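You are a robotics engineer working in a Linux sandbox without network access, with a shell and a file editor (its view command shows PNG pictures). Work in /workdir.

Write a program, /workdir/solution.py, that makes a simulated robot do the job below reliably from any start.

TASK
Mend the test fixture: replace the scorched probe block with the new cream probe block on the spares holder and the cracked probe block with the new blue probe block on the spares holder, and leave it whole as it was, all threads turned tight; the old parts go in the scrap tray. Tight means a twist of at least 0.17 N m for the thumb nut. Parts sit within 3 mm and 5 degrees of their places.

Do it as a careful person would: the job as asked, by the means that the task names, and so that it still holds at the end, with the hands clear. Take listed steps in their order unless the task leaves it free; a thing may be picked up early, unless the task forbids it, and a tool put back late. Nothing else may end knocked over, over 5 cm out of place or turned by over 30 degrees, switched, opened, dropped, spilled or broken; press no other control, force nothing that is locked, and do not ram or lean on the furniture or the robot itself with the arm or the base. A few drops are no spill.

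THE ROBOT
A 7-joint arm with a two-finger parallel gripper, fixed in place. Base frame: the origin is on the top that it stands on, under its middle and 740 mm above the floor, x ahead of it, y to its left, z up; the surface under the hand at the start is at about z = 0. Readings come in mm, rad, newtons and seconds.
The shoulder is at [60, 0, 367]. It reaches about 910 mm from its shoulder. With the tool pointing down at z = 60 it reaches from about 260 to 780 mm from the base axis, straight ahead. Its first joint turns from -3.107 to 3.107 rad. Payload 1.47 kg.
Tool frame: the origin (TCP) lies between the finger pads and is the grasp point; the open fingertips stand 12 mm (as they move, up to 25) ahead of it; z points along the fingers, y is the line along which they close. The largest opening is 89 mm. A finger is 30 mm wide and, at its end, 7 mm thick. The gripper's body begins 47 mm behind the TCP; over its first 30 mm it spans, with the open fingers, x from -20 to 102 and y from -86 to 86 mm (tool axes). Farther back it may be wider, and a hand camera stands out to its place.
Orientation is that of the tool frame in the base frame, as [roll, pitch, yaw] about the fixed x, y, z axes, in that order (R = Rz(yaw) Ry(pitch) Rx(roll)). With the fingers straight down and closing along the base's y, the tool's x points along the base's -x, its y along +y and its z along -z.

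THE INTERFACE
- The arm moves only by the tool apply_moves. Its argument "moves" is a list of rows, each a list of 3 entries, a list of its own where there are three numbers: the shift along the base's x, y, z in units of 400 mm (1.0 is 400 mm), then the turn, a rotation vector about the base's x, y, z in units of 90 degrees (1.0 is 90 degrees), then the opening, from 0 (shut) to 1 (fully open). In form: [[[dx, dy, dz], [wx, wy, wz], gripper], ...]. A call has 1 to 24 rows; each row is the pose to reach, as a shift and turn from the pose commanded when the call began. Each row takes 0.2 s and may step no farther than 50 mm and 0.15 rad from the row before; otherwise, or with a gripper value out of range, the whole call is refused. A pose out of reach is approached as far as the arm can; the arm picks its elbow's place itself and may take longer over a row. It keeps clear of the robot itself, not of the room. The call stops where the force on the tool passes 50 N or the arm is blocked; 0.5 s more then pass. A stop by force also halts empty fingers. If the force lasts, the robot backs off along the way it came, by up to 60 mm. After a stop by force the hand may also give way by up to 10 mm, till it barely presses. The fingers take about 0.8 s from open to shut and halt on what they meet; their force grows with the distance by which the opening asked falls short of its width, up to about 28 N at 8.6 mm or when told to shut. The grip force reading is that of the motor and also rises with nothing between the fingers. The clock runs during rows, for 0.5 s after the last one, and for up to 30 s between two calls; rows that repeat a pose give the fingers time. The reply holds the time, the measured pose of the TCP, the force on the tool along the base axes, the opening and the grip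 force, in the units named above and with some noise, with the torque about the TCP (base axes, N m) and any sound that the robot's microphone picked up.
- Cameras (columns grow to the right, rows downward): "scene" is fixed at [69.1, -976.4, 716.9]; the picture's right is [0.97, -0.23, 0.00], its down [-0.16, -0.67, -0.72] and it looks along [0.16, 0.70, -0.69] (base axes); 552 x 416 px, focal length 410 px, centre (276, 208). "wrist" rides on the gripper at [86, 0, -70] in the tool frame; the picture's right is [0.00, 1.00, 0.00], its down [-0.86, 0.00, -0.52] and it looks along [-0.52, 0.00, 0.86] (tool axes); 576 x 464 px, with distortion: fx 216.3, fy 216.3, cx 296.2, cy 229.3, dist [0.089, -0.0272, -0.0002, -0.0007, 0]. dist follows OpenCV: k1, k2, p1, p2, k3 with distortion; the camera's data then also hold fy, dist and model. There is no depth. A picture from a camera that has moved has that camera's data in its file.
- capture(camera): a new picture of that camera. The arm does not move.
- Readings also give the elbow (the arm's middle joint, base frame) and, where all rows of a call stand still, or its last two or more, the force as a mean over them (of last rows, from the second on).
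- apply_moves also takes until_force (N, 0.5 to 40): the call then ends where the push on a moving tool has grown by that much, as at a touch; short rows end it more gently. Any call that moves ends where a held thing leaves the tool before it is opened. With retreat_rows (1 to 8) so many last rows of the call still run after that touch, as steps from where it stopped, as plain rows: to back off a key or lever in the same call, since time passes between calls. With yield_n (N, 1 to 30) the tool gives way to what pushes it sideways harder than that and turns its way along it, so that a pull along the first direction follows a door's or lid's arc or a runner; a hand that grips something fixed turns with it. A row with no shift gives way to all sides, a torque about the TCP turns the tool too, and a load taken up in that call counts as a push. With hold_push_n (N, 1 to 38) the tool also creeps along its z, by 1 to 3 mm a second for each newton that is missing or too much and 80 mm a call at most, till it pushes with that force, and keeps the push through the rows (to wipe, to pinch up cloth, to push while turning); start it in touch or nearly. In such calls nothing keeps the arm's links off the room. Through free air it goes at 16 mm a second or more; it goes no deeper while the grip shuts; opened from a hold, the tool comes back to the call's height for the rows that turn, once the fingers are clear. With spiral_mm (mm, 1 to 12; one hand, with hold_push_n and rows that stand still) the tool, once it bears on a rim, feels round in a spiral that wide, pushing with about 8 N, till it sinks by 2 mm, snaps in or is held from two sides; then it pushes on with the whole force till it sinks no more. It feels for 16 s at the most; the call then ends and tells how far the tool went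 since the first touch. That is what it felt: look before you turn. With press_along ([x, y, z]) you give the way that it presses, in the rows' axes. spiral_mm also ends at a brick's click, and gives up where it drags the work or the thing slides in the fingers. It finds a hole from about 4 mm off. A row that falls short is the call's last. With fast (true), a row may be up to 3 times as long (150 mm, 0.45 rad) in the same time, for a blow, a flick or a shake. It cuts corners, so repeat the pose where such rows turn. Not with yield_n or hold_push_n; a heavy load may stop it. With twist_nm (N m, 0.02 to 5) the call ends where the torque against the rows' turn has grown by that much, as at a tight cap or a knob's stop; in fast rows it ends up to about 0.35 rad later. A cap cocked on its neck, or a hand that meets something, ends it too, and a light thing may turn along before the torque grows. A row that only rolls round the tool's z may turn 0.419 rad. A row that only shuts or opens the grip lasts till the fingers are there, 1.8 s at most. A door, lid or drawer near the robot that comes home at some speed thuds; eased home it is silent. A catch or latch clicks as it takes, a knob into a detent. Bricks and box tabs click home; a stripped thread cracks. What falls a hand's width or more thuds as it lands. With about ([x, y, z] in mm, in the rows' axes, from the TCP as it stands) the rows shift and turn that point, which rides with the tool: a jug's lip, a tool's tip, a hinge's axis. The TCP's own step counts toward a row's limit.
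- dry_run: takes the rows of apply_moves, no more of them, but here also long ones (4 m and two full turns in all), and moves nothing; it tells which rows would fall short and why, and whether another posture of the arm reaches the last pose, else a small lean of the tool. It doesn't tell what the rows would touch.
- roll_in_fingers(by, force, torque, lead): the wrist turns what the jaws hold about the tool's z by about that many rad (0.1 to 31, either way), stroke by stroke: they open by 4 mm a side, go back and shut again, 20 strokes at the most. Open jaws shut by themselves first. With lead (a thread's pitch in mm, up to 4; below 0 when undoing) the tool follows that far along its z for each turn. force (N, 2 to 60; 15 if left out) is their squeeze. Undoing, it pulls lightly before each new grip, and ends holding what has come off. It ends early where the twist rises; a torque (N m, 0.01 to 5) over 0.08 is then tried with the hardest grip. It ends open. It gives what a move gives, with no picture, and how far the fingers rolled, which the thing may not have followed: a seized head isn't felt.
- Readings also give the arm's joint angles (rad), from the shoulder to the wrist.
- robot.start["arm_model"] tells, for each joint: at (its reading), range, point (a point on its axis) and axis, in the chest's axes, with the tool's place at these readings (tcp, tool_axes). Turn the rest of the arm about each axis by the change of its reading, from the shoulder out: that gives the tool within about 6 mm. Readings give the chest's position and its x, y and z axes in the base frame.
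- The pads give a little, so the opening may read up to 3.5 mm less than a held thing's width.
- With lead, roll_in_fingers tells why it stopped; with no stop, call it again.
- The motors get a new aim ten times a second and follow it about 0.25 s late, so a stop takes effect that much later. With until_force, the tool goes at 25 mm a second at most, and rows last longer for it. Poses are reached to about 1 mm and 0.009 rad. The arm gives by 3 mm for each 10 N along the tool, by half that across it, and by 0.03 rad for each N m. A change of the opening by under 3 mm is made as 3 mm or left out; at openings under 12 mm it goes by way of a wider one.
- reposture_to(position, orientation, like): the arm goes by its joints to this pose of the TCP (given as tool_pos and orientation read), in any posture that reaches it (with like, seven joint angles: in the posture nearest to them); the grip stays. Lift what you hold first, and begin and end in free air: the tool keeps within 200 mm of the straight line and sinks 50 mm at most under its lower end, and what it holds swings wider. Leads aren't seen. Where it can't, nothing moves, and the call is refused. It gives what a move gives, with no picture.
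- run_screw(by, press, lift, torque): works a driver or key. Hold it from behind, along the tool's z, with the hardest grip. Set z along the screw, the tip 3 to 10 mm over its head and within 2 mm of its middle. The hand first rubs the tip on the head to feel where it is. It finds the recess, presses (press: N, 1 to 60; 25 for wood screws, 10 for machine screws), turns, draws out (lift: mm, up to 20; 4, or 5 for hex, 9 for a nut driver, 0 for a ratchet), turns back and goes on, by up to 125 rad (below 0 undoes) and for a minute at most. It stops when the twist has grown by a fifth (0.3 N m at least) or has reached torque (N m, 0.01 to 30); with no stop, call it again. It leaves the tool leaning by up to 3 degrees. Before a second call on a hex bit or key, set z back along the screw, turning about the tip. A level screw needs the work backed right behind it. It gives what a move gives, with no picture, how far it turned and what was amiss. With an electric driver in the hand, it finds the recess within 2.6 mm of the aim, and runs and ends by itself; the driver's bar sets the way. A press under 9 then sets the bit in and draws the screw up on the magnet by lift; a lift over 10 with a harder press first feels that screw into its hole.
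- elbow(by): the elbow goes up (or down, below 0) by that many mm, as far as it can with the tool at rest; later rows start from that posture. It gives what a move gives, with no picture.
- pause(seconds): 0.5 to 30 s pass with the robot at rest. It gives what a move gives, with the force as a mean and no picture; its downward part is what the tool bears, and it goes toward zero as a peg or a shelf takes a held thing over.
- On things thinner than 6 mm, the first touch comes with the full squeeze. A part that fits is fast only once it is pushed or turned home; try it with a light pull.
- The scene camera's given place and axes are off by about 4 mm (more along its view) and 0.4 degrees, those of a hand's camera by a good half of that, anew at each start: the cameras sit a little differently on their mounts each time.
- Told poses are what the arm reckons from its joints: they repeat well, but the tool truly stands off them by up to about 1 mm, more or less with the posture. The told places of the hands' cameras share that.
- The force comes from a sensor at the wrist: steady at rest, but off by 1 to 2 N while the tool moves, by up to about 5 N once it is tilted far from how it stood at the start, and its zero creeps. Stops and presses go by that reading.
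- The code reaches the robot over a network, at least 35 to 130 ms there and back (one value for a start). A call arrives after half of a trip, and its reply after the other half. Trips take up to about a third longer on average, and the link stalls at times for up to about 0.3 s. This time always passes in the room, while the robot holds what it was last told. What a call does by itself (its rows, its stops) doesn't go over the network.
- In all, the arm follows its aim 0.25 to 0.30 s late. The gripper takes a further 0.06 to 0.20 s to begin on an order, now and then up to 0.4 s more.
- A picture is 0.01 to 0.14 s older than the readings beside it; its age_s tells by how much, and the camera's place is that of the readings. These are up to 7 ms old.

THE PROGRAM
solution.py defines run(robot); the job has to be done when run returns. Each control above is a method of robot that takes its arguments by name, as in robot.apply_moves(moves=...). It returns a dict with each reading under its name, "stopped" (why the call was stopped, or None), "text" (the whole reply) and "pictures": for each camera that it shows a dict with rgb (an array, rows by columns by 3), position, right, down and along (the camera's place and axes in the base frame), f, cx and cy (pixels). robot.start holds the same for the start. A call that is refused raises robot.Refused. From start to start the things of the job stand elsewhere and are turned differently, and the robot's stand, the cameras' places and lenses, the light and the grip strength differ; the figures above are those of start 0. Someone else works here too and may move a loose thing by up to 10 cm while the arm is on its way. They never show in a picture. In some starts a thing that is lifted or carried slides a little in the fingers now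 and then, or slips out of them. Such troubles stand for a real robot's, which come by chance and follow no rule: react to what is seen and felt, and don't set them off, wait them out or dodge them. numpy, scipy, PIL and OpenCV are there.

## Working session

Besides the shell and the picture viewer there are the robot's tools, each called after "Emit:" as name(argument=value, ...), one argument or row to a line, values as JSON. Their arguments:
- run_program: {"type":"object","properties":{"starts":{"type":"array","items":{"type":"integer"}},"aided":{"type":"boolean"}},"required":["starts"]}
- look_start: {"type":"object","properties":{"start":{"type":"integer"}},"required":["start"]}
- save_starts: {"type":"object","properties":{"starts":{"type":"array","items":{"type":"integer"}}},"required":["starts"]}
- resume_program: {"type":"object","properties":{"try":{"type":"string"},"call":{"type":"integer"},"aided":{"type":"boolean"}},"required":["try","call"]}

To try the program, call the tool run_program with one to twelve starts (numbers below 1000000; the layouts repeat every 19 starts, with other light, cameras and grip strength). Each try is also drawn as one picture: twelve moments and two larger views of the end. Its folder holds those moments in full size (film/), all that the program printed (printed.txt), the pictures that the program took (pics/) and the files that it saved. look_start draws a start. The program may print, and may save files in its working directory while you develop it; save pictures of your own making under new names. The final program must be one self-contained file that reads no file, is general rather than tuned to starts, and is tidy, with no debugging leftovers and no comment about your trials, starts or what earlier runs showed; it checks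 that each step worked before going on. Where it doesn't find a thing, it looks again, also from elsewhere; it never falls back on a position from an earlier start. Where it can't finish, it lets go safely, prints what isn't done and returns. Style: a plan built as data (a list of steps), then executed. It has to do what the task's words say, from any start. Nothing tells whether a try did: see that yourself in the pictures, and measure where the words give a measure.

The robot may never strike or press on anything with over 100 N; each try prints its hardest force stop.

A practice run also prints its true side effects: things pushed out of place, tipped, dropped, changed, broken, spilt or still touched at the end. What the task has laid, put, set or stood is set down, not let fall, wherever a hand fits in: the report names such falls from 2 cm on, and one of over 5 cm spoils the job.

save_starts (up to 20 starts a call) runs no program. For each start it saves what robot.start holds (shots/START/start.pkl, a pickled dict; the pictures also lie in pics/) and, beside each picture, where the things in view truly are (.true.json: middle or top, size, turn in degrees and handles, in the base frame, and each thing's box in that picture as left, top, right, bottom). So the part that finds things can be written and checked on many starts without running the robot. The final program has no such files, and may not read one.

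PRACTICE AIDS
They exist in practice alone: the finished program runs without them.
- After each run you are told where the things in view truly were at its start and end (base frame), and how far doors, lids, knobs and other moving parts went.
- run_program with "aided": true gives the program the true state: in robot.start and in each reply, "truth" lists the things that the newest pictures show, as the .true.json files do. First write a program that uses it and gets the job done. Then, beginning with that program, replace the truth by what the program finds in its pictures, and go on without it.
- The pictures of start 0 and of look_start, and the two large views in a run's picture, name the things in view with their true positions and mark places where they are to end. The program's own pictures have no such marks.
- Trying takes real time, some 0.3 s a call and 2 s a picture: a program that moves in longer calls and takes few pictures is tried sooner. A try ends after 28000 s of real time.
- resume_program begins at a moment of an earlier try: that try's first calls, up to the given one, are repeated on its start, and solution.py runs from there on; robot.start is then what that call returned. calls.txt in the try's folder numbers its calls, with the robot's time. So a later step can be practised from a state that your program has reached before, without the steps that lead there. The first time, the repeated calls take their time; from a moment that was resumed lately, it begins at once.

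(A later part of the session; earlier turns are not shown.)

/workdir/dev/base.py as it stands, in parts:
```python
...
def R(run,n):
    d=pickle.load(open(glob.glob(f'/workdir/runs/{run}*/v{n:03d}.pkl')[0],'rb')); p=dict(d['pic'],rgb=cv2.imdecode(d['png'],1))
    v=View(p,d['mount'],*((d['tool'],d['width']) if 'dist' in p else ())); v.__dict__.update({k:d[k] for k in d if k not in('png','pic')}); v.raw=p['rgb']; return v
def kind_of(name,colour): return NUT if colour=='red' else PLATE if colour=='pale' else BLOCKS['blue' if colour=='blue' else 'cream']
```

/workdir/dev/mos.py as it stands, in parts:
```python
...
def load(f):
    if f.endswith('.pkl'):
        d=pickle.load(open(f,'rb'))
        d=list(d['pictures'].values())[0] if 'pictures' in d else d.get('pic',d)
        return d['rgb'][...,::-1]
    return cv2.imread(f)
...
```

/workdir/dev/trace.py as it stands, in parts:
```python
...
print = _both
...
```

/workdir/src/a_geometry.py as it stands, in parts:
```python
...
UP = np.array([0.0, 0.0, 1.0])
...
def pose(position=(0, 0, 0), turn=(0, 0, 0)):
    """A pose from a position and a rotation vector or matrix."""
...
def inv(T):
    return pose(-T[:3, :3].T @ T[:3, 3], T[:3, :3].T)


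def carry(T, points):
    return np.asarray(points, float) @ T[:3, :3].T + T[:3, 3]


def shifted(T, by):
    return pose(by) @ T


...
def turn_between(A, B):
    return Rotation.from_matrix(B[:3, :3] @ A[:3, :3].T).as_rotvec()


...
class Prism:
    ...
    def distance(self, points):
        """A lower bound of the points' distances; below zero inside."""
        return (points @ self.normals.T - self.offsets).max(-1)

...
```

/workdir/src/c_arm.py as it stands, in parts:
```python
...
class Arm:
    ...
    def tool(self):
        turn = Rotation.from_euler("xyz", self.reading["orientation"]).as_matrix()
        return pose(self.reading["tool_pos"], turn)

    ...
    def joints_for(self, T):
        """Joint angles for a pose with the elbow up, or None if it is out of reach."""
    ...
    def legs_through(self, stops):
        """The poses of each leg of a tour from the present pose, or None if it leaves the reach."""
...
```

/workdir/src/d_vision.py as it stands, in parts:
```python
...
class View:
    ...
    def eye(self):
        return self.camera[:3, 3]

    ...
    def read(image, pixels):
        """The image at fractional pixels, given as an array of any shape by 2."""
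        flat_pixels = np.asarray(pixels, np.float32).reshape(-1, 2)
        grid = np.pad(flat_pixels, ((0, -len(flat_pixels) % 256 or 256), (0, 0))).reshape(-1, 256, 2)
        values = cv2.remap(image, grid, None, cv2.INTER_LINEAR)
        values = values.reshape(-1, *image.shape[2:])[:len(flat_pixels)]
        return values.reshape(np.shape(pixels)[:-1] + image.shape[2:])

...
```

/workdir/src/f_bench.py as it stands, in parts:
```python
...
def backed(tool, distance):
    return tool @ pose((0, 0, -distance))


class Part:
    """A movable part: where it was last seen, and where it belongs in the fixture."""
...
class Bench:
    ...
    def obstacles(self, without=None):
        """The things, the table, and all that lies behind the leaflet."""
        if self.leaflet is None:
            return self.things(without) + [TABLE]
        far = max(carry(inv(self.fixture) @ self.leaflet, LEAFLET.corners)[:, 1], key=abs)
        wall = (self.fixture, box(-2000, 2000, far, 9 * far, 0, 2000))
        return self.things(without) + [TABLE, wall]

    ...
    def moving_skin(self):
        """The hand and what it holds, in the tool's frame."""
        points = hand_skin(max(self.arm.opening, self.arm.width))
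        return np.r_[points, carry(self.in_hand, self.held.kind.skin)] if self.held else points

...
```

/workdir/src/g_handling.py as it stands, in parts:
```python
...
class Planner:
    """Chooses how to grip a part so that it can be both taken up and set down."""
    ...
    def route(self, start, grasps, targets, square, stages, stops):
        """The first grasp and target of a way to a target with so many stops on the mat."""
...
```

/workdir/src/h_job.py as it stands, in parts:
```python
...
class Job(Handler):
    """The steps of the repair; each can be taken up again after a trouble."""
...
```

```bash
cd /workdir && cat src/f_bench.py src/g_handling.py
```

```text
# ----------------------------------------------------------------- the bench

TABLE = (np.eye(4), box(-2000, 2000, -2000, 2000, -100, 0))
CLUTTER_TOP = 50
CELL = 5
CELLS = np.stack(np.meshgrid(*[np.arange(-900, 901, CELL)] * 2, [0], indexing="ij"), -1)[:, :, 0]


def backed(tool, distance):
    return tool @ pose((0, 0, -distance))


class Part:
    """A movable part: where it was last seen, and where it belongs in the fixture."""

    def __init__(self, kind, colour, home=None):
        self.kind, self.colour = kind, colour
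        self.pose = self.home = home
        self.lost = home is None

    def solids(self):
        return [] if self.lost else [(self.pose, prism) for prism in self.kind.solids]


class Bench:
    """What is known of the bench, and safe ways to move and look over it."""

    def __init__(self, robot):
        self.robot, self.arm = robot, Arm(robot)
        self.mounts = {"wrist": np.eye(4), "scene": np.eye(4)}
        self.fixture = self.leaflet = self.tray = None
        self.parts = {}
        self.held = self.in_hand = None
        self.room = np.zeros(CELLS.shape[:2], np.float32)
        self.chance = np.random.default_rng(0)
        self.variety = 0.0

    def look(self, camera="wrist"):
        picture = self.robot.capture(camera=camera)["pictures"][camera]
        hand = (self.arm.tool, self.arm.width) if camera == "wrist" else ()
        return View(picture, self.mounts[camera], *hand)

    def varied(self, costs):
        """The costs' order; after a trouble it is stirred, so that another way is tried."""
        return np.argsort(np.asarray(costs) + self.variety * self.chance.random(len(costs)))

    def other_parts(self, without):
        return [solid for part in self.parts.values() if part not in (without, self.held)
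                for solid in part.solids()]

    def things(self, without=None):
        """Everything known to stand on the bench, as (pose, prism)."""
        things = STAND + self.other_parts(without)
        for T, prisms in ((self.fixture, FIXTURE), (self.leaflet, [LEAFLET]), (self.tray, TRAY_WALLS)):
            things += [] if T is None else [(T, prism) for prism in prisms]
        return things

    def obstacles(self, without=None):
        """The things, the table, and all that lies behind the leaflet."""
        if self.leaflet is None:
            return self.things(without) + [TABLE]
        far = max(carry(inv(self.fixture) @ self.leaflet, LEAFLET.corners)[:, 1], key=abs)
        wall = (self.fixture, box(-2000, 2000, far, 9 * far, 0, 2000))
        return self.things(without) + [TABLE, wall]

    def over_fixture(self, point):
        return bool(np.all(np.abs(carry(inv(self.fixture), point)[:2]) < (136, 56)))

    def map_room(self):
        """Look with both cameras how far each place on the mat is from anything else."""
        views = [self.look("scene"), self.look()]
        taken = (np.max([view.sample("mat", CELLS, unseen=0) for view in views], 0) < 0.4).astype(np.uint8)
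        taken = cv2.morphologyEx(taken, cv2.MORPH_OPEN, np.ones((3, 3)))
        for T, prism in self.things():
            cells = (carry(T, prism.corners)[:, 1::-1] - CELLS[0, 0, 0]) / CELL
            cv2.fillConvexPoly(taken, cv2.convexHull(np.round(cells).astype(np.int32)), 1)
        self.room = CELL * cv2.distanceTransform(1 - taken, cv2.DIST_L2, 5)
        return views

    def room_at(self, points):
        return View.read(self.room, (np.asarray(points)[..., 1::-1] - CELLS[0, 0, 0]) / CELL)

    def moving_skin(self):
        """The hand and what it holds, in the tool's frame."""
        points = hand_skin(max(self.arm.opening, self.arm.width))
        return np.r_[points, carry(self.in_hand, self.held.kind.skin)] if self.held else points

    def path_to(self, goal):
        """A clear path: up, over and down, no higher than is needed."""
        points, obstacles = self.moving_skin(), self.obstacles()

        def clear(poses):
            return clearance(np.concatenate([carry(T, points) for T in poses]), obstacles)

        def lowest(T):
            return carry(T, points)[:, 2].min()

        def raised(T, height, upright):
            way = UP if upright else T[:3, 2] / T[2, 2]
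            return shifted(T, way * max(0, height - lowest(T)))

        start = self.arm.aim
        ends = min(clear([start]), clear([goal])) - 1
        for need, upright, height in itertools.product((10, 3), (True, False), (55, 92, 130, 200, 300)):
            legs = self.arm.legs_through([raised(start, height, upright), raised(goal, height, upright), goal])
            if (legs and min(map(lowest, legs[1])) > CLUTTER_TOP and clear(legs[1]) > need
                    and clear(legs[0] + legs[2]) > min(need, ends)):
                return [T for leg in legs for T in leg + leg[-1:]]
        return None

    def travel(self, goal):
        self.arm.raise_elbow()
        path = self.path_to(goal)
        if path is None:
            raise Trouble("there is no clear way")
        self.arm.go(path)

    def go_to_first(self, poses, costs):
        """Go to the cheapest of the poses that the hand can get to with room to spare."""
        self.arm.raise_elbow()
        points, obstacles = self.moving_skin(), self.obstacles()
        for k in self.varied(costs):
            body = carry(poses[k], points)
            if body[:, 2].min() > CLUTTER_TOP and clearance(body, obstacles) > 11 and self.arm.reaches(poses[k]):
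                path = self.path_to(poses[k])
                if path:
                    return self.arm.go(path)
        raise Trouble("there is no place to look from")

    def look_at(self, spot, distance, unlike=(), part=None, heading=None):
        """A wrist picture of a spot about so far ahead of the TCP, from a new direction."""
        if not self.held:
            self.arm.opening = FULL_OPENING
        bearing, now = bearing_of(spot), split_hand_pose(self.arm.aim)[0]
        inward = np.array([-np.sin(bearing), np.cos(bearing), 0])
        poses, costs = [], []
        for turn, lean, aside, farther in itertools.product(
                np.arange(12) * np.pi / 6, (0, 0.3, -0.3, 0.55, -0.55), (35, 10, 70), (0, 25, 60, 130)):
            wanted = now if heading is None else heading
            T = hand_pose((0, 0, 0), wanted + turn, lean * inward)
            poses.append(shifted(T, spot - carry(T, (aside, 0, distance + farther))))
            roll = abs(wrap(bearing - wanted - turn - np.pi))
            costs.append(abs(wrap(turn)) * (0.15 if heading is None else 1.5) + 0.4 * max(roll - 2, 0)
                         + 1.5 * abs(lean) + abs(aside - 35) / 150 + farther / 70)
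        eyes = np.array([carry(T, WRIST_CAMERA) for T in poses])
        costs = np.array(costs)
        for view in unlike:
            cosines = (eyes - spot) @ unit(view.eye - spot) / np.linalg.norm(eyes - spot, axis=1)
            costs += 5 * np.maximum(0.6 - np.arccos(np.clip(cosines, -1, 1)), 0)
        for T, prism in self.things(part):
            for point in spot + np.c_[circle(14, sides=4), np.zeros(4)]:
                costs += 0.5 * prism.hides(carry(inv(T), eyes), carry(inv(T), point))
        self.go_to_first(poses, costs)
        return self.look()

    def sightings(self, part, view):
        """(spot, height of what it would lie on) for the patches that could be the part."""
        tabs = [(self.fixture, marking(x, TAB_Y, 13, 7, DECK_TOP)) for x in POCKETS]
        others = [solid for other in self.parts.values() if other is not part
                  and {other.colour, part.colour} & {"pale", "red"} in (set(), {part.colour})
                  for solid in other.solids()]
        leave_out = tabs + others + [(self.leaflet, LEAFLET)] + [(self.tray, wall) for wall in TRAY_WALLS]
        middle = -part.kind.lowest(np.eye(4))
        return [(spot, ground) for ground in (0, 12, DECK_TOP, 48, PLATE_TOP)
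                for spot in spots_of(part.kind.shape, part.colour, view, ground + middle, leave_out)
                if self.over_fixture(spot) == (ground >= DECK_TOP)
                and clearance(spot[None], STAND + [(self.leaflet, LEAFLET)]) > 5
                and norm(spot - self.fixture[:3, 3]) < 600]

    def inspect(self, part, spot):
        """Look at a spot from several sides till the part's pose there is beyond doubt."""
        views, misses = [], 0
        for _ in range(6):
            view = self.look_at(spot, 35 + 0.8 * part.kind.size, views, part)
            seen = sorted(self.sightings(part, view), key=lambda sight: norm(sight[0] - spot))
            if not seen or norm(seen[0][0] - spot) > 150:
                misses += 1
                if misses == 2:
                    return False
            elif norm(seen[0][0] - spot) > 30 + part.kind.size / 2:
                spot, views = seen[0][0], []
                continue
            elif views:
                spot = seen[0][0]
                results = [estimate(part.kind, part.colour, views[-2:] + [view], *sight, self.things(part))
                           for sight in seen if norm(sight[0] - spot) < 45]
                T, share, lead = max(results, key=lambda result: result[1])
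                if share > 0.6 and lead > 0.06:
                    part.pose, part.lost = T, False
                    return True
            views.append(view)
        return False

    def find(self, part):
        """Find a part: where it was last, else wherever a wider look shows its like."""
        part.lost = True
        near = self.fixture[:3, 3] if part.pose is None else part.pose[:3, 3]
        if part.pose is not None and self.inspect(part, near):
            return
        tried = []
        for x, y in ((None, None), (-200, -120), (-150, 100), (150, -120), (150, 100)):
            self.look_at(near * (1, 1, 0) if x is None else carry(self.fixture, (x, y, 0)), 280)
            seen = [sight for view in self.map_room() for sight in self.sightings(part, view)]
            for spot, ground in sorted(seen, key=lambda sight: norm(sight[0] - near) + 5 * sight[1]):
                if all(norm(spot - old) > 45 for old in tried):
                    tried.append(spot)
                    if self.inspect(part, spot):
                        return
        raise Trouble("the part is nowhere to be seen")

    def confirm(self, part, view):
        """Refine a resting part's pose by a view; it counts as lost if it is not there."""
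        T, share = fit(part.kind.shape, part.pose, [view], (5, 4, 3, 2, 1.5), RESTING, hiders=self.things(part))
        if share < 0.5 or gap(T, part.pose) > 4:
            part.lost = True
            raise Trouble("the part is not where it was expected")
        part.pose = T


# ------------------------------------------------------------ handling parts

PLAY = 10
APPROACH = 35


def grasps_of(kind):
    """(tool pose in the part's frame, width, cost) for every way to grip a kind of part."""
    return [(turn @ pose(turn=(0, np.pi + pitch, 0)) @ pose((0, 0, depth - tip_depth(width))),
             width, cost + 0.3 * rank)
            for turn, width, cost in kind.grips for rank, depth in enumerate(kind.depths)
            for pitch in np.arange(24) * np.pi / 12]


def awkwardness(tools):
    """A cost for leaning the tool and for rolling the wrist; infinite if it leans too far."""
    lean = np.arccos(np.clip(-tools[:, 2, 2], -1, 1))
    roll = np.abs(wrap(bearing_of(tools[:, :3, 3].T) - np.arctan2(tools[:, 1, 0], tools[:, 0, 0])))
    return np.where(lean < 1.1, 1.5 * lean + 0.1 * roll + 0.5 * np.maximum(roll - 2.3, 0), np.inf)


class Planner:
    """Chooses how to grip a part so that it can be both taken up and set down."""

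    def __init__(self, bench, part):
        self.bench, self.part = bench, part
        self.obstacles = bench.obstacles(part)
        self.grasps = grasps_of(part.kind)
        self.verdicts = {}

    def fits(self, tool, width):
        """Whether the hand can work at this pose, and come to it and leave it."""
        key = (*np.round(tool[:3] * (30, 30, 30, 2)).ravel(), width)
        if key not in self.verdicts:
            points = np.r_[hand_skin(width + PLAY), skin(fingers(width), 8)]
            body, arm = carry(tool, HAND_BODY_SKIN), self.bench.arm
            away = [shifted(tool, APPROACH * UP), backed(tool, APPROACH)]
            self.verdicts[key] = (
                body[:, 2].min() > 6 and clearance(carry(tool, points), self.obstacles) > 1
                and clearance(body, self.obstacles) > 6
                and np.all((body[:, 2] > CLUTTER_TOP) | (self.bench.room_at(body) > 0))
                and all(clearance(carry(T, points), self.obstacles) > 4 for T in away)
                and all(arm.reaches(T) for T in away + [tool]))
        return self.verdicts[key]

    def pairs(self, start, grasps, targets, square=False):
        """(grasp, target) that suit each other and the start (None if held), the best first."""
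        tools = np.array([grasp[0] for grasp in grasps])
        costs = np.array([grasp[2] for grasp in grasps]) + (0 if start is None else awkwardness(start @ tools))
        if square:
            costs = np.where(tools[:, 2, 2] < -0.997, costs, np.inf)
        costs = np.array([costs + extra + 1.5 * awkwardness(T @ tools) for T, extra in targets]).ravel()
        for k in self.bench.varied(costs)[:np.isfinite(costs).sum()]:
            grasp, target = grasps[k % len(grasps)], targets[k // len(grasps)][0]
            if all(T is None or self.fits(T @ grasp[0], grasp[1]) for T in (start, target)):
                yield grasp, target

    def route(self, start, grasps, targets, square, stages, stops):
        """The first grasp and target of a way to a target with so many stops on the mat."""
        if stops == 0:
            return next(self.pairs(start, grasps, targets, square), None)
        tried = set()
        for grasp, stage in self.pairs(start, grasps, stages):
            if id(stage) not in tried and self.route(stage, self.grasps, targets, square, stages, stops - 1):
                return grasp, stage
            tried.add(id(stage))
            if len(tried) == 8:
                break
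        return None


class Handler(Bench):
    """Takes parts up and sets them down."""

    def free_places(self, kind, turn, near, margin, count):
        """The best poses for a part on bare mat within easy reach, with their costs."""
        cells = CELLS[::3, ::3].reshape(-1, 3)
        radius = np.linalg.norm(cells, axis=1)
        cells = cells[(radius > 330) & (radius < 640)]
        room = self.room_at(cells[:, None] + carry(turn, kind.shape.corners)).min(1)
        costs = (np.linalg.norm(cells - near, axis=1) + 3 * np.maximum(margin - room, 0)) / 200
        places = []
        for k in np.argsort(costs):
            if room[k] > 25 and all(norm(cells[k, :2] - T[:2, 3]) > 40 for T, _ in places):
                places.append((kind.resting(turn, *cells[k, :2]), costs[k]))
                if len(places) == count:
                    break
        return places

    def stages(self, part):
        """Poses on a roomy piece of mat in which a part can wait for a better grip."""
        self.map_room()
        near = 450 * unit(part.pose[:3, 3] * (1, 1, 0))
        spots = self.free_places(part.kind, flat(0, 0, 0, yaw_of(self.fixture)), near, 110, 1)
        return [(part.kind.resting(flat(0, 0, 0, yaw_of(self.fixture)) @ spin @ rest, *T[:2, 3]), 2 * tilt_of(rest))
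                for T, _ in spots for rest in part.kind.rests for spin in turns(2, 8)]

    def bring(self, part, targets, square=False):
        """Get the part into the fingers so that it can go to one of the targets; returns which."""
        for _ in range(10):
            if part.lost:
                self.find(part)
            planner = Planner(self, part)
            start, grasps = part.pose, planner.grasps
            if self.held:
                start, grasps = None, [(inv(self.in_hand), self.arm.opening + PLAY, 0)]
            route = planner.route(start, grasps, targets, square, [], 0)
            if route and self.held:
                return route[1]
            if not route:
                stages = self.stages(part)
                routes = (planner.route(start, grasps, targets, square, stages, stops) for stops in (1, 2, 3))
                route = next(filter(None, routes), None) if stages else None
            if not route:
                raise Trouble("no grip suits the part")
            if self.held:
                self.set_down(route[1], 20)
            else:
                self.pick(part, route[0])
        raise Trouble("the part could not be turned the right way")

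    def reach_round(self, part, grasp):
        """Look once more at the part, then put the open fingers round it."""
        tool, width, _ = grasp
        self.arm.opening = width + PLAY
        self.travel(backed(part.pose @ tool, APPROACH))
        self.confirm(part, self.look())
        goal = part.pose @ tool
        self.arm.move(backed(goal, APPROACH - 10))
        if self.arm.feel(goal, 4, step=3):
            if gap(self.arm.tool, goal) > 4:
                part.lost = True
                raise Trouble("the fingers met something on the way to the part")
            self.arm.move(backed(self.arm.aim, 1))

    def pick(self, part, grasp):
        self.reach_round(part, grasp)
        self.arm.set_opening(grasp[1] - PLAY)
        if abs(self.arm.width - grasp[1] + 1) > 3.5:
            part.lost = True
            self.arm.set_opening(grasp[1] + PLAY)
            raise Trouble("the fingers did not close on the part")
        self.lift(part)

    def lift(self, part):
        """Draw the gripped part straight up, and see how it sits in the fingers."""
        self.held, self.in_hand = part, inv(self.arm.tool) @ part.pose
        if self.arm.feel(shifted(self.arm.aim, 26 * UP), 12):
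            self.release()
            part.lost = True
            raise Trouble("the part caught on something")
        self.check_grip()

    def check_grip(self):
        """Measure the held part's place in the fingers; returns the view."""
        part, tool, view = self.held, self.arm.tool, self.look()
        T, share = refit_held(part.kind.shape, tool @ self.in_hand, tool, view)
        if share < 0.45:
            raise Trouble("the part cannot be made out in the fingers")
        part.pose, self.in_hand = T, inv(tool) @ T
        return view

    def hover(self, target, height):
        """Bring the held part over its target, allowing for any slide in the fingers."""
        self.travel(shifted(target, height * UP) @ inv(self.in_hand))
        view = self.check_grip()
        tool = target @ inv(self.in_hand)
        if not Planner(self, self.held).fits(tool, self.arm.opening + PLAY):
            raise Trouble("the part has slid too far in the fingers")
        self.arm.move(shifted(tool, height * UP), step=8)
        return view

    def lower(self, target, force, to=-3):
        """Lower the held part till it touches; returns how far above the target it ends."""
        self.arm.feel(shifted(target, to * UP) @ inv(self.in_hand), force, step=2)
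        self.held.pose = self.arm.tool @ self.in_hand
        return self.held.pose[2, 3] - target[2, 3]

    def release(self):
        """Open the fingers and draw them back."""
        part, self.held = self.held, None
        part.pose = self.arm.tool @ self.in_hand
        self.arm.set_opening(self.arm.width + PLAY)
        self.arm.move(backed(self.arm.aim, APPROACH), step=8)

    def set_down(self, target, height):
        """Set the held part down at the target and see that it stays there."""
        part = self.held
        self.hover(target, height)
        if self.lower(target, 3, to=-5) > 4:
            raise Trouble("the part met something before it was down")
        self.release()
        self.confirm(part, self.look())
```

```bash
cd /workdir && cat src/h_job.py dev/trace.py dev/base.py dev/show.py
```

```text
# ------------------------------------------------------------------- the job

TIGHT = 0.28
PITCH = 1.0
SEARCH = [(0, 0), (0, 0), (1, 0), (-1, 0), (0, 1), (0, -1), (1, 1), (-1, -1), (1, -1), (-1, 1)]


def misplacement(T, home):
    """How far off its place a part is, as a share of what is allowed."""
    return max(gap(T, home) / 3, norm(swing(T[:3, 2], home[:3, 2])) / np.radians(5))


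class Job(Handler):
    """The steps of the repair; each can be taken up again after a trouble."""

    def survey(self):
        """Find the fixture, the leaflet and the tray roughly; the arm steps aside if it hides them."""
        views = self.map_room()
        F = next((F for F in map(find_fixture, views) if F is not None), None)
        leaflet = None if F is None else find_leaflet(views[:1], F)
        tray = find_tray(views[:1])
        if leaflet is None or tray is None:
            roomy = CELLS[(self.room > 0.6 * self.room.max())]
            bearing = bearing_of(roomy[self.chance.integers(len(roomy))])
            x, y = SHOULDER + 330 * np.array([np.cos(bearing), np.sin(bearing)])
            self.arm.move(shifted(self.arm.aim, UP * max(0, 400 - self.arm.aim[2, 3])))
            self.arm.go(self.arm.legs_through([hand_pose((x, y, 400), bearing + np.pi)])[0])
            raise Trouble("not everything is in view")
        self.fixture, self.leaflet, self.tray = F, leaflet, tray

    def measure_fixture(self):
        """Measure the fixture from four sides, and with it where the cameras truly sit."""
        rough = self.fixture
        F = find_fixture(self.look_at(carry(rough, (0, 0, PLATE_TOP)), 200))
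        if F is None:
            raise Trouble("the fixture is not seen from above")
        self.parts = {"plate": Part(PLATE, "pale", F @ flat(0, 0, PLATE.seat))}
        for name, x in zip(("first nut", "second nut"), STUDS):
            self.parts[name] = Part(NUT, "red", F @ flat(x, 0, NUT.seat))
        self.fixture = F
        views = [self.look_at(carry(F, (0, 0, PLATE_TOP + 5)), 56, heading=yaw_of(F) + k * np.pi / 2)
                 for k in range(4)]
        F, mount, share = max((calibrate(closed_fixture(), F @ turn, views) for turn in turns(2, 2)),
                              key=lambda result: result[2])
        if share < 0.7:
            self.fixture = rough
            raise Trouble("the fixture's edges do not fit")
        self.fixture, self.mounts["wrist"] = F, mount
        for part, (_, place) in zip(self.parts.values(), closed_fixture()[1:]):
            part.pose = part.home = F @ place
        for x in POCKETS:
            colour = max(BLOCKS, key=lambda colour: sum(
                view.sample(colour, carry(F, [(x, TAB_Y, DECK_TOP)]))[0] for view in views))
            self.parts[x] = Part(BLOCKS[colour], colour, F @ flat(x, 0, BLOCKS[colour].seat))
        for colour, kind in BLOCKS.items():
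            self.parts[f"new {colour} block"] = Part(kind, colour)
        correction = F @ inv(min((rough @ turn for turn in turns(2, 2)), key=lambda T: norm(turn_between(T, F))))
        told = self.look("scene").told
        self.mounts["scene"] = inv(told) @ correction @ told
        self.leaflet, self.tray = correction @ self.leaflet, correction @ self.tray

    def find_part(self, name):
        self.find(self.parts[name])

    def unscrew(self, name):
        nut = self.parts[name]
        if self.held or (nut.lost and gap(nut.pose, nut.home) > 12):
            return
        if nut.lost:
            self.find(nut)
        planner = Planner(self, nut)
        route = planner.route(None, planner.grasps, [(nut.pose, 0)], True, [], 0)
        if not route:
            raise Trouble("the nut is out of reach")
        self.reach_round(nut, route[0])
        nut.home = pose((*nut.pose[:2, 3], NUT.seat))
        self.turn_off(nut)

    def turn_off(self, nut):
        """Turn the nut that lies between the fingers off its stud, and lift it."""
        in_hand = inv(self.arm.tool) @ nut.pose
        for _ in range(7):
            stop = self.arm.call("roll_in_fingers", by=-31, force=20, torque=0.6, lead=-PITCH)["stopped"]
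            nut.pose = self.arm.tool @ in_hand
            if "come off" in (stop or ""):
                self.arm.opening = 24 - PLAY
                return self.lift(nut)
        self.arm.opening = self.arm.width
        nut.lost = True
        raise Trouble("the nut did not come off")

    def lay_aside(self, name):
        part = self.parts[name]
        self.map_room()
        x, y = carry(inv(self.fixture), part.home[:3, 3])[:2]
        near = carry(self.fixture, (x, y - 110, 0))
        targets = [(T @ spin, cost + 0.8 * k) for k, turn in enumerate(turns(2, 4)[:2])
                   for T, cost in self.free_places(part.kind, flat(0, 0, 0, yaw_of(self.fixture)) @ turn, near, 65, 3)
                   for spin in part.kind.spins]
        if not targets:
            raise Trouble("there is no free place on the mat")
        self.set_down(self.bring(part, targets), 20)

    def tell_damaged(self):
        """Of each colour's blocks in the open fixture, the damaged one bears the red marks."""
        F = self.fixture
        views = [self.look_at(carry(F, (0, 0, 56)), 70, heading=yaw_of(F) + turn) for turn in (1, 2.1)]
        top = np.array(list(itertools.product(range(-10, 11), range(-21, 22), [11])))
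        for colour, name, looks in (("cream", "scorched block", "scorched"), ("blue", "cracked block", "blue")):
            marks = {key: max(view.sample("red", carry(part.pose, top), unseen=0).sum() for view in views)
                     for key, part in self.parts.items() if part.colour == colour and part.home is not None}
            if name not in self.parts:
                worst = max(marks, key=marks.get)
                if marks[worst] < 5 + 2 * sorted(marks.values())[-2]:
                    raise Trouble(f"the {name} cannot be told from the sound one")
                self.parts[name] = self.parts.pop(worst)
                self.parts[name].colour = looks

    def see_tray(self, view):
        """Note where the tray stands now; what lies in it has moved with it."""
        tray = find_tray([view], self.tray)
        if tray is None:
            return False
        for part in self.parts.values():
            if part is not self.held and not part.lost and self.in_tray(part):
                part.pose = tray @ inv(self.tray) @ part.pose
        self.tray = tray
        return True

    def in_tray(self, part):
        return bool(np.all(np.abs(carry(inv(self.tray), part.pose[:3, 3])) < (55, 45, 45)))

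    def scrap(self, name):
        block = self.parts[name]
        if not self.held:
            self.see_tray(self.look("scene"))
        for _ in range(3):
            obstacles, tray = self.things(block), self.tray
            places = pose_grid(block.kind.resting(np.eye(4), 0, 0, TRAY_FLOOR), (-30, 0, 30), (-20, 0, 20),
                               np.arange(12) * np.pi / 6)
            targets = [(T, norm(T[:2, 3]) / 150 - min(room, 18) / 10) for T in tray @ places
                       for room in [clearance(carry(T, block.kind.skin), obstacles)] if room > 5]
            target = self.bring(block, targets)
            if not self.see_tray(self.hover(target, 50)):
                self.see_tray(self.look("scene"))
                raise Trouble("the tray is not under the hand")
            if gap(self.tray, tray) < 4 and norm(turn_between(self.tray, tray)) < 0.06:
                break
        self.set_down(target, 40)

    def seat(self, part, home, entry, step):
        """Lower a part into its place, where it enters so far above its seat, and let go."""
        target = self.bring(part, [(home @ spin, norm(turn_between(np.eye(4), spin))) for spin in part.kind.spins])
        for offset in SEARCH:
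            aim = target @ pose((*step * np.array(offset), 0))
            self.hover(aim, entry + 5)
            if self.lower(aim, 3, to=entry - 5) < entry - 3 and self.lower(aim, 10) < 2:
                self.release()
                self.confirm(part, self.look())
                if misplacement(part.pose, target) > 0.6:
                    raise Trouble("the part does not sit in its place")
                return
            self.arm.move(shifted(aim, (entry + 5) * UP) @ inv(self.in_hand), step=4)
        self.set_down(self.bring(part, [stage for stage in self.stages(part) if stage[1] == 0]), 20)
        part.lost = True
        raise Trouble("the part does not go into its place")

    def fit_block(self, name, old):
        self.seat(self.parts[name], self.parts[old].home, RIM_TOP - DECK_TOP, 1.5)

    def refit_plate(self):
        plate = self.parts["plate"]
        self.seat(plate, plate.home, STUD_TOP - (PLATE_TOP - 8), 0.8)

    def screw_on(self, name):
        nut = self.parts[name]
        entry = STUD_TOP - PLATE_TOP
        target = self.bring(nut, [(nut.home @ spin, 0) for spin in NUT.spins], square=True)
        self.hover(target, entry + 6)
        self.arm.move(shifted(target, (entry + 2) * UP) @ inv(self.in_hand), step=3)
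        self.arm.follow([self.arm.aim] * 3, hold_push_n=5, spiral_mm=4)
        nut.pose = self.arm.tool @ self.in_hand
        if not 0 < nut.pose[2, 3] - NUT.seat < entry - 3 or norm((nut.pose - target)[:2, 3]) > 4:
            raise Trouble("the nut did not find its stud")
        self.held = None
        for _ in range(5):
            stop = self.arm.call("roll_in_fingers", by=31, force=20, torque=TIGHT, lead=PITCH)["stopped"]
            if "twist" in (stop or ""):
                break
        self.arm.opening = 24 + PLAY
        self.arm.move(backed(self.arm.aim, APPROACH), step=8)
        nut.pose = nut.home
        self.confirm(nut, self.look())

    def stand_clear(self):
        self.look_at(carry(self.fixture, (0, -60, 0)), 280)

    def recover(self):
        """After a trouble: note a lost part, and get the hand out of harm's way."""
        arm, part = self.arm, self.held
        if part and arm.width < arm.opening + 4:
            part.pose, part.lost, self.held = arm.tool @ self.in_hand, True, None
            part.pose[2, 3] = 50 if self.over_fixture(part.pose[:3, 3]) else 10
        if not self.held:
            arm.set_opening(arm.width + PLAY)
        arm.resync()
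        if arm.aim[2, 3] < 140:
            arm.follow(arm.line_to(shifted(arm.aim, 30 * UP), 6))

    def give_up(self):
        """Set down what is held, and withdraw."""
        try:
            if self.held:
                self.set_down(self.bring(self.held, self.stages(self.held)), 20)
            self.stand_clear()
        except (Trouble, self.robot.Refused) as trouble:
            print(f"Could not withdraw: {trouble}")


PLAN = [
    ("look over the bench", Job.survey),
    ("measure the fixture", Job.measure_fixture),
    ("find the new cream block", Job.find_part, "new cream block"),
    ("find the new blue block", Job.find_part, "new blue block"),
    ("unscrew the first thumb nut", Job.unscrew, "first nut"),
    ("lay the first thumb nut aside", Job.lay_aside, "first nut"),
    ("unscrew the second thumb nut", Job.unscrew, "second nut"),
    ("lay the second thumb nut aside", Job.lay_aside, "second nut"),
    ("lay the guide plate aside", Job.lay_aside, "plate"),
    ("tell the damaged blocks from the sound ones", Job.tell_damaged),
    ("put the scorched block in the scrap tray", Job.scrap, "scorched block"),
    ("fit the new cream block", Job.fit_block, "new cream block", "scorched block"),
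    ("put the cracked block in the scrap tray", Job.scrap, "cracked block"),
    ("fit the new blue block", Job.fit_block, "new blue block", "cracked block"),
    ("put the guide plate back", Job.refit_plate),
    ("screw the first thumb nut tight", Job.screw_on, "first nut"),
    ("screw the second thumb nut tight", Job.screw_on, "second nut"),
    ("take the hand away", Job.stand_clear),
]
ATTEMPTS = 8


def run(robot):
    job = Job(robot)
    for index, (title, step, *arguments) in enumerate(PLAN):
        for attempt in range(ATTEMPTS):
            job.variety = 0.4 * max(0, attempt - 1)
            try:
                step(job, *arguments)
                print(f"Done: {title}")
                break
            except (Trouble, robot.Refused) as trouble:
                print(f"Trouble ({title}): {trouble}")
                job.recover()
        else:
            job.give_up()
            print("Not done: " + "; ".join(entry[0] for entry in PLAN[index:]))
            return
    print("The fixture is mended.")


# ---- development tracing (never part of the final program)
import pickle, time, traceback
np.set_printoptions(suppress=True, precision=1, linewidth=200)
_n = [0]; _job = [None]; _log = open('trace.txt', 'w')
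def P(*a):
    j = _job[0]; print(f"[{j.arm.reading['clock']:.0f} p{_n[0]}]" if j else '', *a, file=_log, flush=True)
_print = print
def _both(*a, **k):
    _print(*a, **k) if (k or not str(a[0]).startswith('Done')) else None
    if not k: P(*a)
print = _both
def D(T):
    j = _job[0]
    if j.fixture is not None: T = inv(j.fixture) @ T
    return f"{T[:3,3]} yaw {np.degrees(yaw_of(T)):.1f} tilt {np.degrees(tilt_of(T)):.1f}"
def _look(self, camera="wrist"):
    _job[0] = self
    r = self.robot.capture(camera=camera); picture = r["pictures"][camera]; _n[0] += 1
    hand = (self.arm.tool, self.arm.width) if camera == "wrist" else ()
    v = View(picture, self.mounts[camera], *hand); self.truth = r.get('truth')
    meta = {k: x for k, x in picture.items() if k != 'rgb'}
    pickle.dump(dict(png=cv2.imencode('.png', picture['rgb'])[1], pic=meta, tool=self.arm.tool, width=self.arm.width, mount=self.mounts[camera], truth=self.truth,
                     fixture=self.fixture, leaflet=self.leaflet, tray=self.tray, in_hand=self.in_hand,
                     held=[k for k, p in self.parts.items() if p is self.held],
                     parts={k: (p.pose, p.home, p.lost, p.colour) for k, p in self.parts.items()}), open(f'v{_n[0]:03d}.pkl', 'wb'))
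    return v
Bench.look = _look
def _wrap(owner, name, show):
    f = owner[name] if isinstance(owner, dict) else getattr(owner, name)
    def g(*a, **k):
        t = time.process_time(); r = f(*a, **k); m = show(r, *a, **k)
        if m: P(name, m, f'({time.process_time()-t:.1f}s)' if time.process_time()-t > 1.5 else '')
        return r
    owner.__setitem__(name, g) if isinstance(owner, dict) else setattr(owner, name, g)
_G = globals()
_wrap(_G, 'estimate', lambda r, k, c, v, s, g, h: f"{c} n{len(v)} g{g} {D(r[0])} share {r[1]:.2f} lead {r[2]:.2f}")
_wrap(_G, 'calibrate', lambda r, *a: f"{r[0][:2,3]} {np.degrees(yaw_of(r[0])):.2f} {r[1][:3,3]} share {r[2]:.2f}")
_wrap(_G, 'find_tray', lambda r, *a: 'None' if r is None else D(r))
_wrap(_G, 'refit_held', lambda r, s, T, tool, v: f"d {(inv(tool)@r[0]-inv(tool)@T)[:3,3]} {np.degrees(turn_between(inv(tool)@T, inv(tool)@r[0]))} share {r[1]:.2f} at {D(r[0])}")
_fit = fit
def fit(*a, **k):
    r = _fit(*a, **k)
    if len(a) > 4 and a[4] is RESTING: P('confirm', D(r[0]), 'd', (r[0] - a[1])[:3, 3], f'share {r[1]:.2f}')
    return r
_wrap(Arm, 'feel', lambda r, s, g, f, **k: f"{r} short {(s.tool-g)[:3,3]} F {s.reading['contact_force']} M {s.reading['moment']} {s.reading['stopped']}")
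_wrap(Arm, 'call', lambda r, s, c, **k: f"{c} {k} z {s.tool[2,3]:.1f} w {s.width} j {s.reading['joint angles']} {r['stopped']} { {x: r[x] for x in r if 'roll' in x} }")
_wrap(Arm, 'follow', lambda r, s, p, **k: f"{k} {r} at {D(s.tool)} w {s.width}" if (r and 'until_force' not in k) else '')
_wrap(Arm, 'set_opening', lambda r, s, o: f"{o:.1f} -> {s.width}")
_wrap(Planner, 'route', lambda r, s, st, g, t, sq, sg, n: f"stops {n} " + (f"w {r[0][1]} grasp {r[0][0][:3,3]} to {D(r[1])}" if r else 'None') if (not sg or n) else '')
_run = run
def run(robot):
    try: _run(robot)
    except Exception: print(traceback.format_exc())
    _print('clock', _job[0].arm.reading['clock'], 'pictures', _n[0])
import glob,pickle,sys,time,json
for _f in sorted(glob.glob('/workdir/src/*.py')): exec(compile(open(_f).read(),_f,'exec'))
np.set_printoptions(suppress=True,linewidth=170,precision=2)
DS=sorted(glob.glob('/workdir/runs/01[12]_start*'))
def L(d,n): return pickle.load(open(f'{d}/{n}.pkl','rb'))
def V(r,mount=np.eye(4)):
    if 'dist' not in r['pic']: return View(r['pic'])
    return View(r['pic'],mount,r['tool'],r['width'])
HAND_VIEW=[box(-30,30,-45,45,-60,-52)]
def truthF(d):
    for n in ('fix1','fix0','over0'):
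        for t in L(d,n)['truth']:
            if t['name']=='guide plate': return flat(*t['centre'][:2],0,np.radians(t['yaw']))
def draw(view,items,scale=2,reach=2,crop=None,hiders=()):
    im=cv2.resize((view.rgb*(0.6+0.4*view.open[...,None]))[...,::-1].clip(0,255).astype(np.uint8),None,fx=scale,fy=scale,interpolation=cv2.INTER_CUBIC)
    for sh,T in items:
        P,s,o,c=view.match(sh,T,reach,hiders=hiders)
        for uv,oo,cc in zip(view.project(P),o,c):
            cv2.circle(im,tuple(np.round(((uv+0.5)*scale-0.5)*16).astype(int)),16,(0,255,0) if cc>0.3 and abs(oo)<0.7 else (0,0,255),-1,cv2.LINE_AA,4)
    if crop is not None: im=im[crop[1]*scale:crop[3]*scale,crop[0]*scale:crop[2]*scale]
    return im
def grid(ims,cols,out):
    h=max(i.shape[0] for i in ims); w=max(i.shape[1] for i in ims); W=np.zeros((-(-len(ims)//cols)*h,cols*w,3),np.uint8)
    for k,i in enumerate(ims): W[k//cols*h:k//cols*h+i.shape[0],k%cols*w:k%cols*w+i.shape[1]]=i
    cv2.imwrite(out,W)
def classes(v):
    col=dict(mat=(0,120,0),cream=(0,255,255),blue=(255,80,0),red=(0,0,255),orange=(0,128,255),pale=(200,200,200))
    im=np.zeros(v.rgb.shape,np.float32)
    for k in ('mat','pale','blue','red','orange','cream'): f=v.field(k)[...,None]; im=im*(1-f)+f*np.array(col[k])
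    return im.astype(np.uint8)
def S(i,cam='scene'): return pickle.load(open(f'/workdir/shots/{i}/start.pkl','rb'))['pictures'][cam]
def ST(i): return json.load(open(f'/workdir/shots/{i}/pics/000_scene.true.json'))['things']

def OLD(f,mount=np.eye(4)):
    d=pickle.load(open(f,'rb')); a=d['arm']; p=list(d['pictures'].values())[0]
    T=pose(a['tool_pos'],Rotation.from_euler('xyz',a['orientation']).as_matrix())
    v=View(p,mount,T,a['gripper_width']); v.tool=T; return v
def calib(d):
    vs=[V(L(d,f'fix{k}')) for k in range(4)]
    return calibrate(closed_fixture(),truthF(d),vs)[:2]
def zoom(view,T,items,half=45,scale=3,hiders=()):
    c=np.round(view.project(T[:3,3])).astype(int); c=np.clip(c,half,np.array(view.rgb.shape[1::-1])-half)
    return draw(view,items,scale,crop=(c[0]-half,c[1]-half,c[0]+half,c[1]+half),hiders=hiders)
def R(run,n):
    d=pickle.load(open(glob.glob(f'/workdir/runs/{run}*/v{n:03d}.pkl')[0],'rb')); p=dict(d['pic'],rgb=cv2.imdecode(d['png'],1))
    v=View(p,d['mount'],*((d['tool'],d['width']) if 'dist' in p else ())); v.__dict__.update({k:d[k] for k in d if k not in('png','pic')}); v.raw=p['rgb']; return v
def kind_of(name,colour): return NUT if colour=='red' else PLATE if colour=='pale' else BLOCKS['blue' if colour=='blue' else 'cream']
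# show.py run n1 n2 ... : pictures with the believed parts drawn (z = zoom on held part)
exec(open('/workdir/dev/base.py').read())
ims=[]; ns=[a for a in sys.argv[2:] if a!='z']
for n in ns:
    v=R(sys.argv[1],int(n)); items=[(kind_of(k,c).shape,(v.tool@v.in_hand if k in v.held else T)) for k,(T,h,lost,c) in v.parts.items() if T is not None]
    if 'z' in sys.argv: im=draw(v,[i for i,k in zip(items,[k for k in v.parts if v.parts[k][0] is not None]) if k in v.held or not v.held],4,crop=(236,230,356,345))
    else: im=cv2.resize(draw(v,items,1),None,fx=0.82,fy=0.82,interpolation=cv2.INTER_AREA) if len(ns)>6 else draw(v,items,1)
    cv2.putText(im,n,(5,20),0,0.6,(255,0,255),2); ims.append(im)
grid(ims,4 if len(ns)>6 or 'z' in sys.argv else 3,'/workdir/pics/a.png')
```

```bash
cd /workdir && cat > dev/t11.py <<'E'
exec(open('/workdir/dev/base.py').read())
np.set_printoptions(precision=3)
A=[];y=[];rot=[]
for f in sorted(glob.glob('runs/013_start0/v*.pkl')):
    d=pickle.load(open(f,'rb')); p=d['pic']
    if 'dist' not in p: continue
    axes=np.array([p["right"],p["down"],p["along"]],float).T
    told=pose(p['position'],Rotation.from_matrix(axes).as_matrix()); T=d['tool']
    A.append(np.c_[T[:3,:3],np.eye(3)]); y.append(told[:3,3]-T[:3,3]); rot.append(inv(T)@told)
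A=np.concatenate(A);y=np.concatenate(y)
x=np.linalg.solve(A.T@A+1e-3*np.diag([0,0,0,1,1,1]),A.T@y); print(x,(y-A@x).reshape(-1,3).std(0))
r=np.array([turn_between(rot[0],R_) for R_ in rot]); print(r.std(0)*1000,len(r))
print(p, d['tool'])
E
python dev/t11.py; ls runs; cat runs/013_start0/trace.txt | cut -c1-170 | tail -60
```

```text
[ 85.679   0.043 -69.955  -0.552   0.487   0.734] [0.15  0.143 0.147]
[0.593 0.646 0.646] 52
{'position': array([ 262.6, -389.4,  351. ]), 'right': array([-0.536, -0.844, -0.005]), 'down': array([-0.724,  0.457,  0.517]), 'along': array([-0.434,  0.28 , -0.856]), 'f': 216.3, 'cx': 296.2, 'cy': 229.3, 'fy': 216.3, 'dist': array([ 0.089, -0.027, -0.   , -0.001,  0.   ]), 'model': 'radial', 'age_s': 0.035} [[   0.845   -0.535    0.002  191.1  ]
 [  -0.535   -0.845    0.004 -343.7  ]
 [   0.      -0.005   -1.     280.4  ]
 [   0.       0.       0.       1.   ]]
002_start1
003_start0
004_start0
005_start0
006_start0
007_start0
008_start0
009_start0
010_start5
011_start1
011_start18
011_start2
011_start7
012_start10
012_start11
012_start15
012_start3
012_start4
012_start5
013_start0
[573 p49] refit_held d [-0.6  0.2  0.3] [0.  0.3 0. ] share 0.71 at [-20.8   0.   57.6] yaw 0.2 tilt 0.3 
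[576 p49] feel True short [0.2 0.6 0.9] F [-0.4, 1.0, 0.1] M [-0.07, -0.07, 0.0] stopped in row 6: the force on the tool changed by as much as was asked; the commanded po
[578 p49] feel False short [0.5 2.2 0.4] F [0.7, 3.6, 2.2] M [0.09, -0.01, -0.03] None 
[580 p49] set_opening 54.0 -> 54.0 
[582 p50] confirm [-20.7  -0.1  43.3] yaw -1.2 tilt 0.6 d [-0.7 -1.7  0.9] share 0.84
[582 p50] Trouble (fit the new cream block): the part does not sit in its place
[583 p50] set_opening 64.0 -> 64.1 
[585 p50] route stops 0 w 44 grasp [ 0.  -0.  25.2] to [-20.   0.  45.] yaw -0.0 tilt 0.0 
[587 p51] confirm [-20.1  -0.   44.2] yaw -0.1 tilt 0.7 d [ 0.1 -0.7  0.9] share 0.90
[591 p51] feel False short [-0.1  0.1 -0.5] F [-0.5, 0.1, 0.5] M [-0.03, -0.08, 0.01] None 
[593 p51] set_opening 34.0 -> 44.0 
[595 p51] feel False short [-0.  -0.   0.2] F [-0.5, 0.0, -0.5] M [-0.01, -0.08, 0.01] None 
[595 p52] refit_held d [-1.  -0.5  1.1] [-0.  -0.2  0.1] share 0.53 at [-21.1   0.2  69.4] yaw -0.1 tilt 0.9 
[595 p52] route stops 0 w 44 grasp [ 1.  -0.2 26.1] to [-20.   0.  45.] yaw -0.0 tilt 0.0 
[597 p53] refit_held d [-0.2  0.2  0.7] [ 0.  -1.1  0. ] share 0.64 at [-20.   -0.2  57.6] yaw -0.1 tilt 1.5 
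[601 p53] feel False short [0.2 0.5 0. ] F [-0.9, 1.7, 1.3] M [0.01, -0.13, 0.04] None 
[602 p53] feel False short [0.3 1.2 0.9] F [-0.2, 3.3, 1.7] M [0.05, -0.07, -0.03] None 
[604 p53] set_opening 54.0 -> 54.0 
[606 p54] confirm [-19.9  -0.2  43.3] yaw -0.3 tilt 0.2 d [-0.6 -1.4  0.4] share 0.75
[606 p54] Done: fit the new cream block
[606 p55] find_tray [268.6  -0.1  -0. ] yaw 177.9 tilt 0.0 
[606 p55] route stops 0 w 44 grasp [ 0.  -0.  22.2] to [298.6  -1.2  15. ] yaw -2.1 tilt 0.0 
[608 p56] confirm [20.8  0.4 44.9] yaw -0.2 tilt 0.2 d [ 0.4 -0.8 -0.1] share 0.82
[612 p56] feel False short [-0.3 -0.1  0.2] F [-0.3, 0.2, 0.1] M [-0.04, -0.06, 0.01] None 
[614 p56] set_opening 34.0 -> 44.0 
[616 p56] feel False short [ 0.  -0.2 -0.2] F [-0.3, 0.2, -0.4] M [-0.06, -0.07, 0.01] None 
[616 p57] refit_held d [-2.1  0.2  1.6] [ 0.  -1.9 -0.1] share 0.59 at [18.8  0.4 68.8] yaw -0.2 tilt 2.1 
[616 p57] route stops 0 w 44 grasp [ 1.4 -0.  24.2] to [298.6  -1.2  15. ] yaw -2.1 tilt 0.0 
[620 p58] refit_held d [-0.7  0.1  0. ] [ 0.   3.  -0.2] share 0.80 at [297.6  -1.3  64.5] yaw -1.8 tilt 3.0 
[622 p58] find_tray [267.5   1.1  -0. ] yaw 179.9 tilt 0.0 
[624 p59] refit_held d [-0.3  0.1  0.7] [-0.   0.5  0. ] share 0.85 at [298.5  -0.9  54.7] yaw -1.8 tilt 0.5 
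[631 p59] feel True short [ 0.1 -0.5  2.9] F [-0.3, 0.5, 0.8] M [-0.04, -0.04, 0.01] stopped in row 3: the force on the tool changed by as much as was asked; the commande
[632 p59] set_opening 54.0 -> 54.0 
[634 p60] confirm [301.1  -1.7  13.5] yaw -2.5 tilt 0.2 d [-0.6 -2.1  0.6] share 0.84
[634 p60] Done: put the cracked block in the scrap tray
[634 p60] route stops 0 w 44 grasp [ 0.  -0.  22.2] to [20.  0. 45.] yaw -0.0 tilt 0.0 
[634 p60] Trouble (fit the new blue block): there is no clear way
[637 p60] set_opening 64.0 -> 64.1 
[639 p60] route stops 0 w 44 grasp [ 0.  -0.  22.2] to [20.  0. 45.] yaw -0.0 tilt 0.0 
[639 p60] Trouble (fit the new blue block): there is no clear way
[641 p60] set_opening 74.1 -> 73.9 
[643 p60] route stops 0 w 44 grasp [ 0.  -0.  22.2] to [20.  0. 45.] yaw -0.0 tilt 0.0 
[643 p60] Trouble (fit the new blue block): there is no clear way
[645 p60] set_opening 83.9 -> 84.0 
[647 p60] route stops 0 w 44 grasp [ 0.  -0.  22.2] to [20.  0. 45.] yaw -0.0 tilt 0.0 
[647 p60] Trouble (fit the new blue block): there is no clear way
[650 p60] set_opening 94.0 -> 88.8 
[650 p60] route stops 0 w 44 grasp [ 0.  -0.  22.2] to [20.  0. 45.] yaw -0.0 tilt 0.0 
[650 p60] Trouble (fit the new blue block): there is no clear way
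[652 p60] set_opening 98.8 -> 88.8 
[652 p60] route stops 0 w 44 grasp [ 0.  -0.  22.2] to [20.  0. 45.] yaw -0.0 tilt 0.0 
[652 p60] Trouble (fit the new blue block): there is no clear way
[654 p60] set_opening 98.8 -> 88.8 
[654 p60] route stops 0 w 44 grasp [ 0.  -0.  22.2] to [20.  0. 45.] yaw -0.0 tilt 0.0 
[654 p60] Trouble (fit the new blue block): there is no clear way
[656 p60] set_opening 98.8 -> 88.8 
[656 p60] route stops 0 w 22 grasp [-0.  -0.  23.8] to [20.  0. 45.] yaw -0.0 tilt 0.0 
[656 p60] Trouble (fit the new blue block): there is no clear way
[658 p60] set_opening 98.8 -> 88.8 
[662 p61] Not done: fit the new blue block; put the guide plate back; screw the first thumb nut tight; screw the second thumb nut tight; take the hand away
```

```bash
cd /workdir && cat >> dev/base.py <<'E'
class FakeRobot:
    class Refused(Exception): pass
    def __init__(s,i): s.start=pickle.load(open(f'/workdir/shots/{i%19}/start.pkl','rb'))
def JOB(run,n,start=None):
    v=R(run,n); start=int(glob.glob(f'/workdir/runs/{run}*')[0].split('start')[1]) if start is None else start
    j=Job(FakeRobot(start)); j.fixture,j.leaflet,j.tray=v.fixture,v.leaflet,v.tray
    for k,(T,h,lost,c) in v.parts.items():
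        p=Part(kind_of(k,c),c,h); p.pose=T; p.lost=lost; j.parts[k]=p
        if k in v.held: j.held=p; j.in_hand=v.in_hand
    j.arm.aim=v.tool; j.arm.opening=v.width; q=j.arm.joints_for(v.tool)
    j.arm.reading=dict(j.arm.reading,tool_pos=v.tool[:3,3],orientation=Rotation.from_matrix(v.tool[:3,:3]).as_euler('xyz'),gripper_width=v.width); j.arm.reading['joint angles']=getattr(v,'joints',q); j.room[:]=200
    return j,v
E
cat > dev/t12.py <<'E'
exec(open('/workdir/dev/base.py').read())
j,v=JOB('013',60); p=j.parts['new blue block']; pl=Planner(j,p)
g,t=pl.route(p.pose,pl.grasps,[(j.parts['cracked block'].home,0)],False,[],0)
goal=backed(p.pose@g[0],35); print(goal,j.arm.aim,j.arm.reading['joint angles'],j.arm.joints_for(goal))
pts=j.moving_skin(); ob=j.obstacles()
for h in (55,92,130,200,300):
    r=lambda T: shifted(T,UP*max(0,h-carry(T,pts)[:,2].min()))
    print(h,j.arm.joints_for(r(j.arm.aim)),j.arm.joints_for(r(goal)))
    legs=j.arm.legs_through([r(j.arm.aim),r(goal),goal])
    if legs: print([ (lambda P:min((pr.distance(carry(inv(T),P)).min().round(1),k) for k,(T,pr) in enumerate(ob)))(np.concatenate([carry(T,pts) for T in l])) for l in legs],len(ob))
E
python dev/t12.py; python - <<'E'
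import pickle,glob
d=pickle.load(open(glob.glob('/workdir/runs/005_start0/*.pkl')[0],'rb')); print(d.keys(), d.get('arm',{}).keys())
E
head -30 runs/013_start0/calls.txt | cut -c1-200
```

```text
[[ -0.21   0.98   0.01 279.36]
 [  0.98   0.21   0.    44.2 ]
 [  0.     0.01  -1.    67.93]
 [  0.     0.     0.     1.  ]] [[  -0.04   -1.     -0.    258.  ]
 [  -1.      0.04    0.02 -653.5 ]
 [  -0.02    0.     -1.     73.1 ]
 [   0.      0.      0.      1.  ]] [-1.28  1.11  0.    1.06  0.01  0.99  0.33] [ 0.21  0.06  0.    3.09  0.03 -0.01 -1.6 ]
55 [-1.28  1.1   0.    1.07  0.01  1.    0.33] [ 0.2  -0.02  0.    3.1   0.02  0.05 -1.59]
[(np.float64(20.0), 28), (np.float64(-74.2), 27), (np.float64(14.0), 15)] 34
92 [-1.28  1.03  0.    1.08  0.01  1.05  0.33] [ 0.2  -0.29  0.    3.12  0.01  0.3  -1.59]
[(np.float64(36.2), 28), (np.float64(-70.2), 27), (np.float64(14.0), 15)] 34
130 [-1.28  0.97  0.    1.07  0.01  1.12  0.33] [ 0.2  -0.53  0.    3.11  0.    0.56 -1.58]
[(np.float64(41.9), 28), (np.float64(-53.7), 27), (np.float64(14.0), 15)] 34
200 [-1.28  0.9   0.    0.99  0.01  1.27  0.33] [ 0.2  -0.82  0.    3.01  0.    0.94 -1.58]
[(np.float64(45.1), 17), (np.float64(-22.4), 27), (np.float64(14.0), 15)] 34
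300 None [ 0.2  -0.94  0.    2.77  0.    1.3  -1.58]
dict_keys(['stopped', 'text', 'taken', 'truth', 'pictures', 'arm']) dict_keys(['stopped', 'text', 'clock', 'tool_pos', 'orientation', 'contact_force', 'moment', 'gripper_width', 'grasp_force', 'joint angles', 'elbow', "joints allow a turn about the tool's z of", 'chest position', 'chest axes', 'truth', 'pictures'])
1 0.1 s capture
2 0.2 s capture
3 1.4 s elbow
4 5.1 s apply_moves
5 5.2 s capture
6 9.8 s apply_moves
7 10.0 s capture
8 14.5 s apply_moves
9 14.6 s capture
10 19.2 s apply_moves
11 19.3 s capture
12 20.3 s elbow
13 25.0 s apply_moves
14 29.7 s apply_moves
15 31.0 s apply_moves
16 31.1 s capture
17 31.6 s capture
18 36.3 s apply_moves
19 40.0 s apply_moves
20 40.1 s capture
21 40.3 s capture
22 40.4 s capture
23 44.2 s apply_moves
24 44.4 s capture
25 49.2 s apply_moves
26 50.4 s apply_moves
27 50.5 s capture
28 56.0 s apply_moves
29 58.1 s apply_moves
30 58.2 s capture
```

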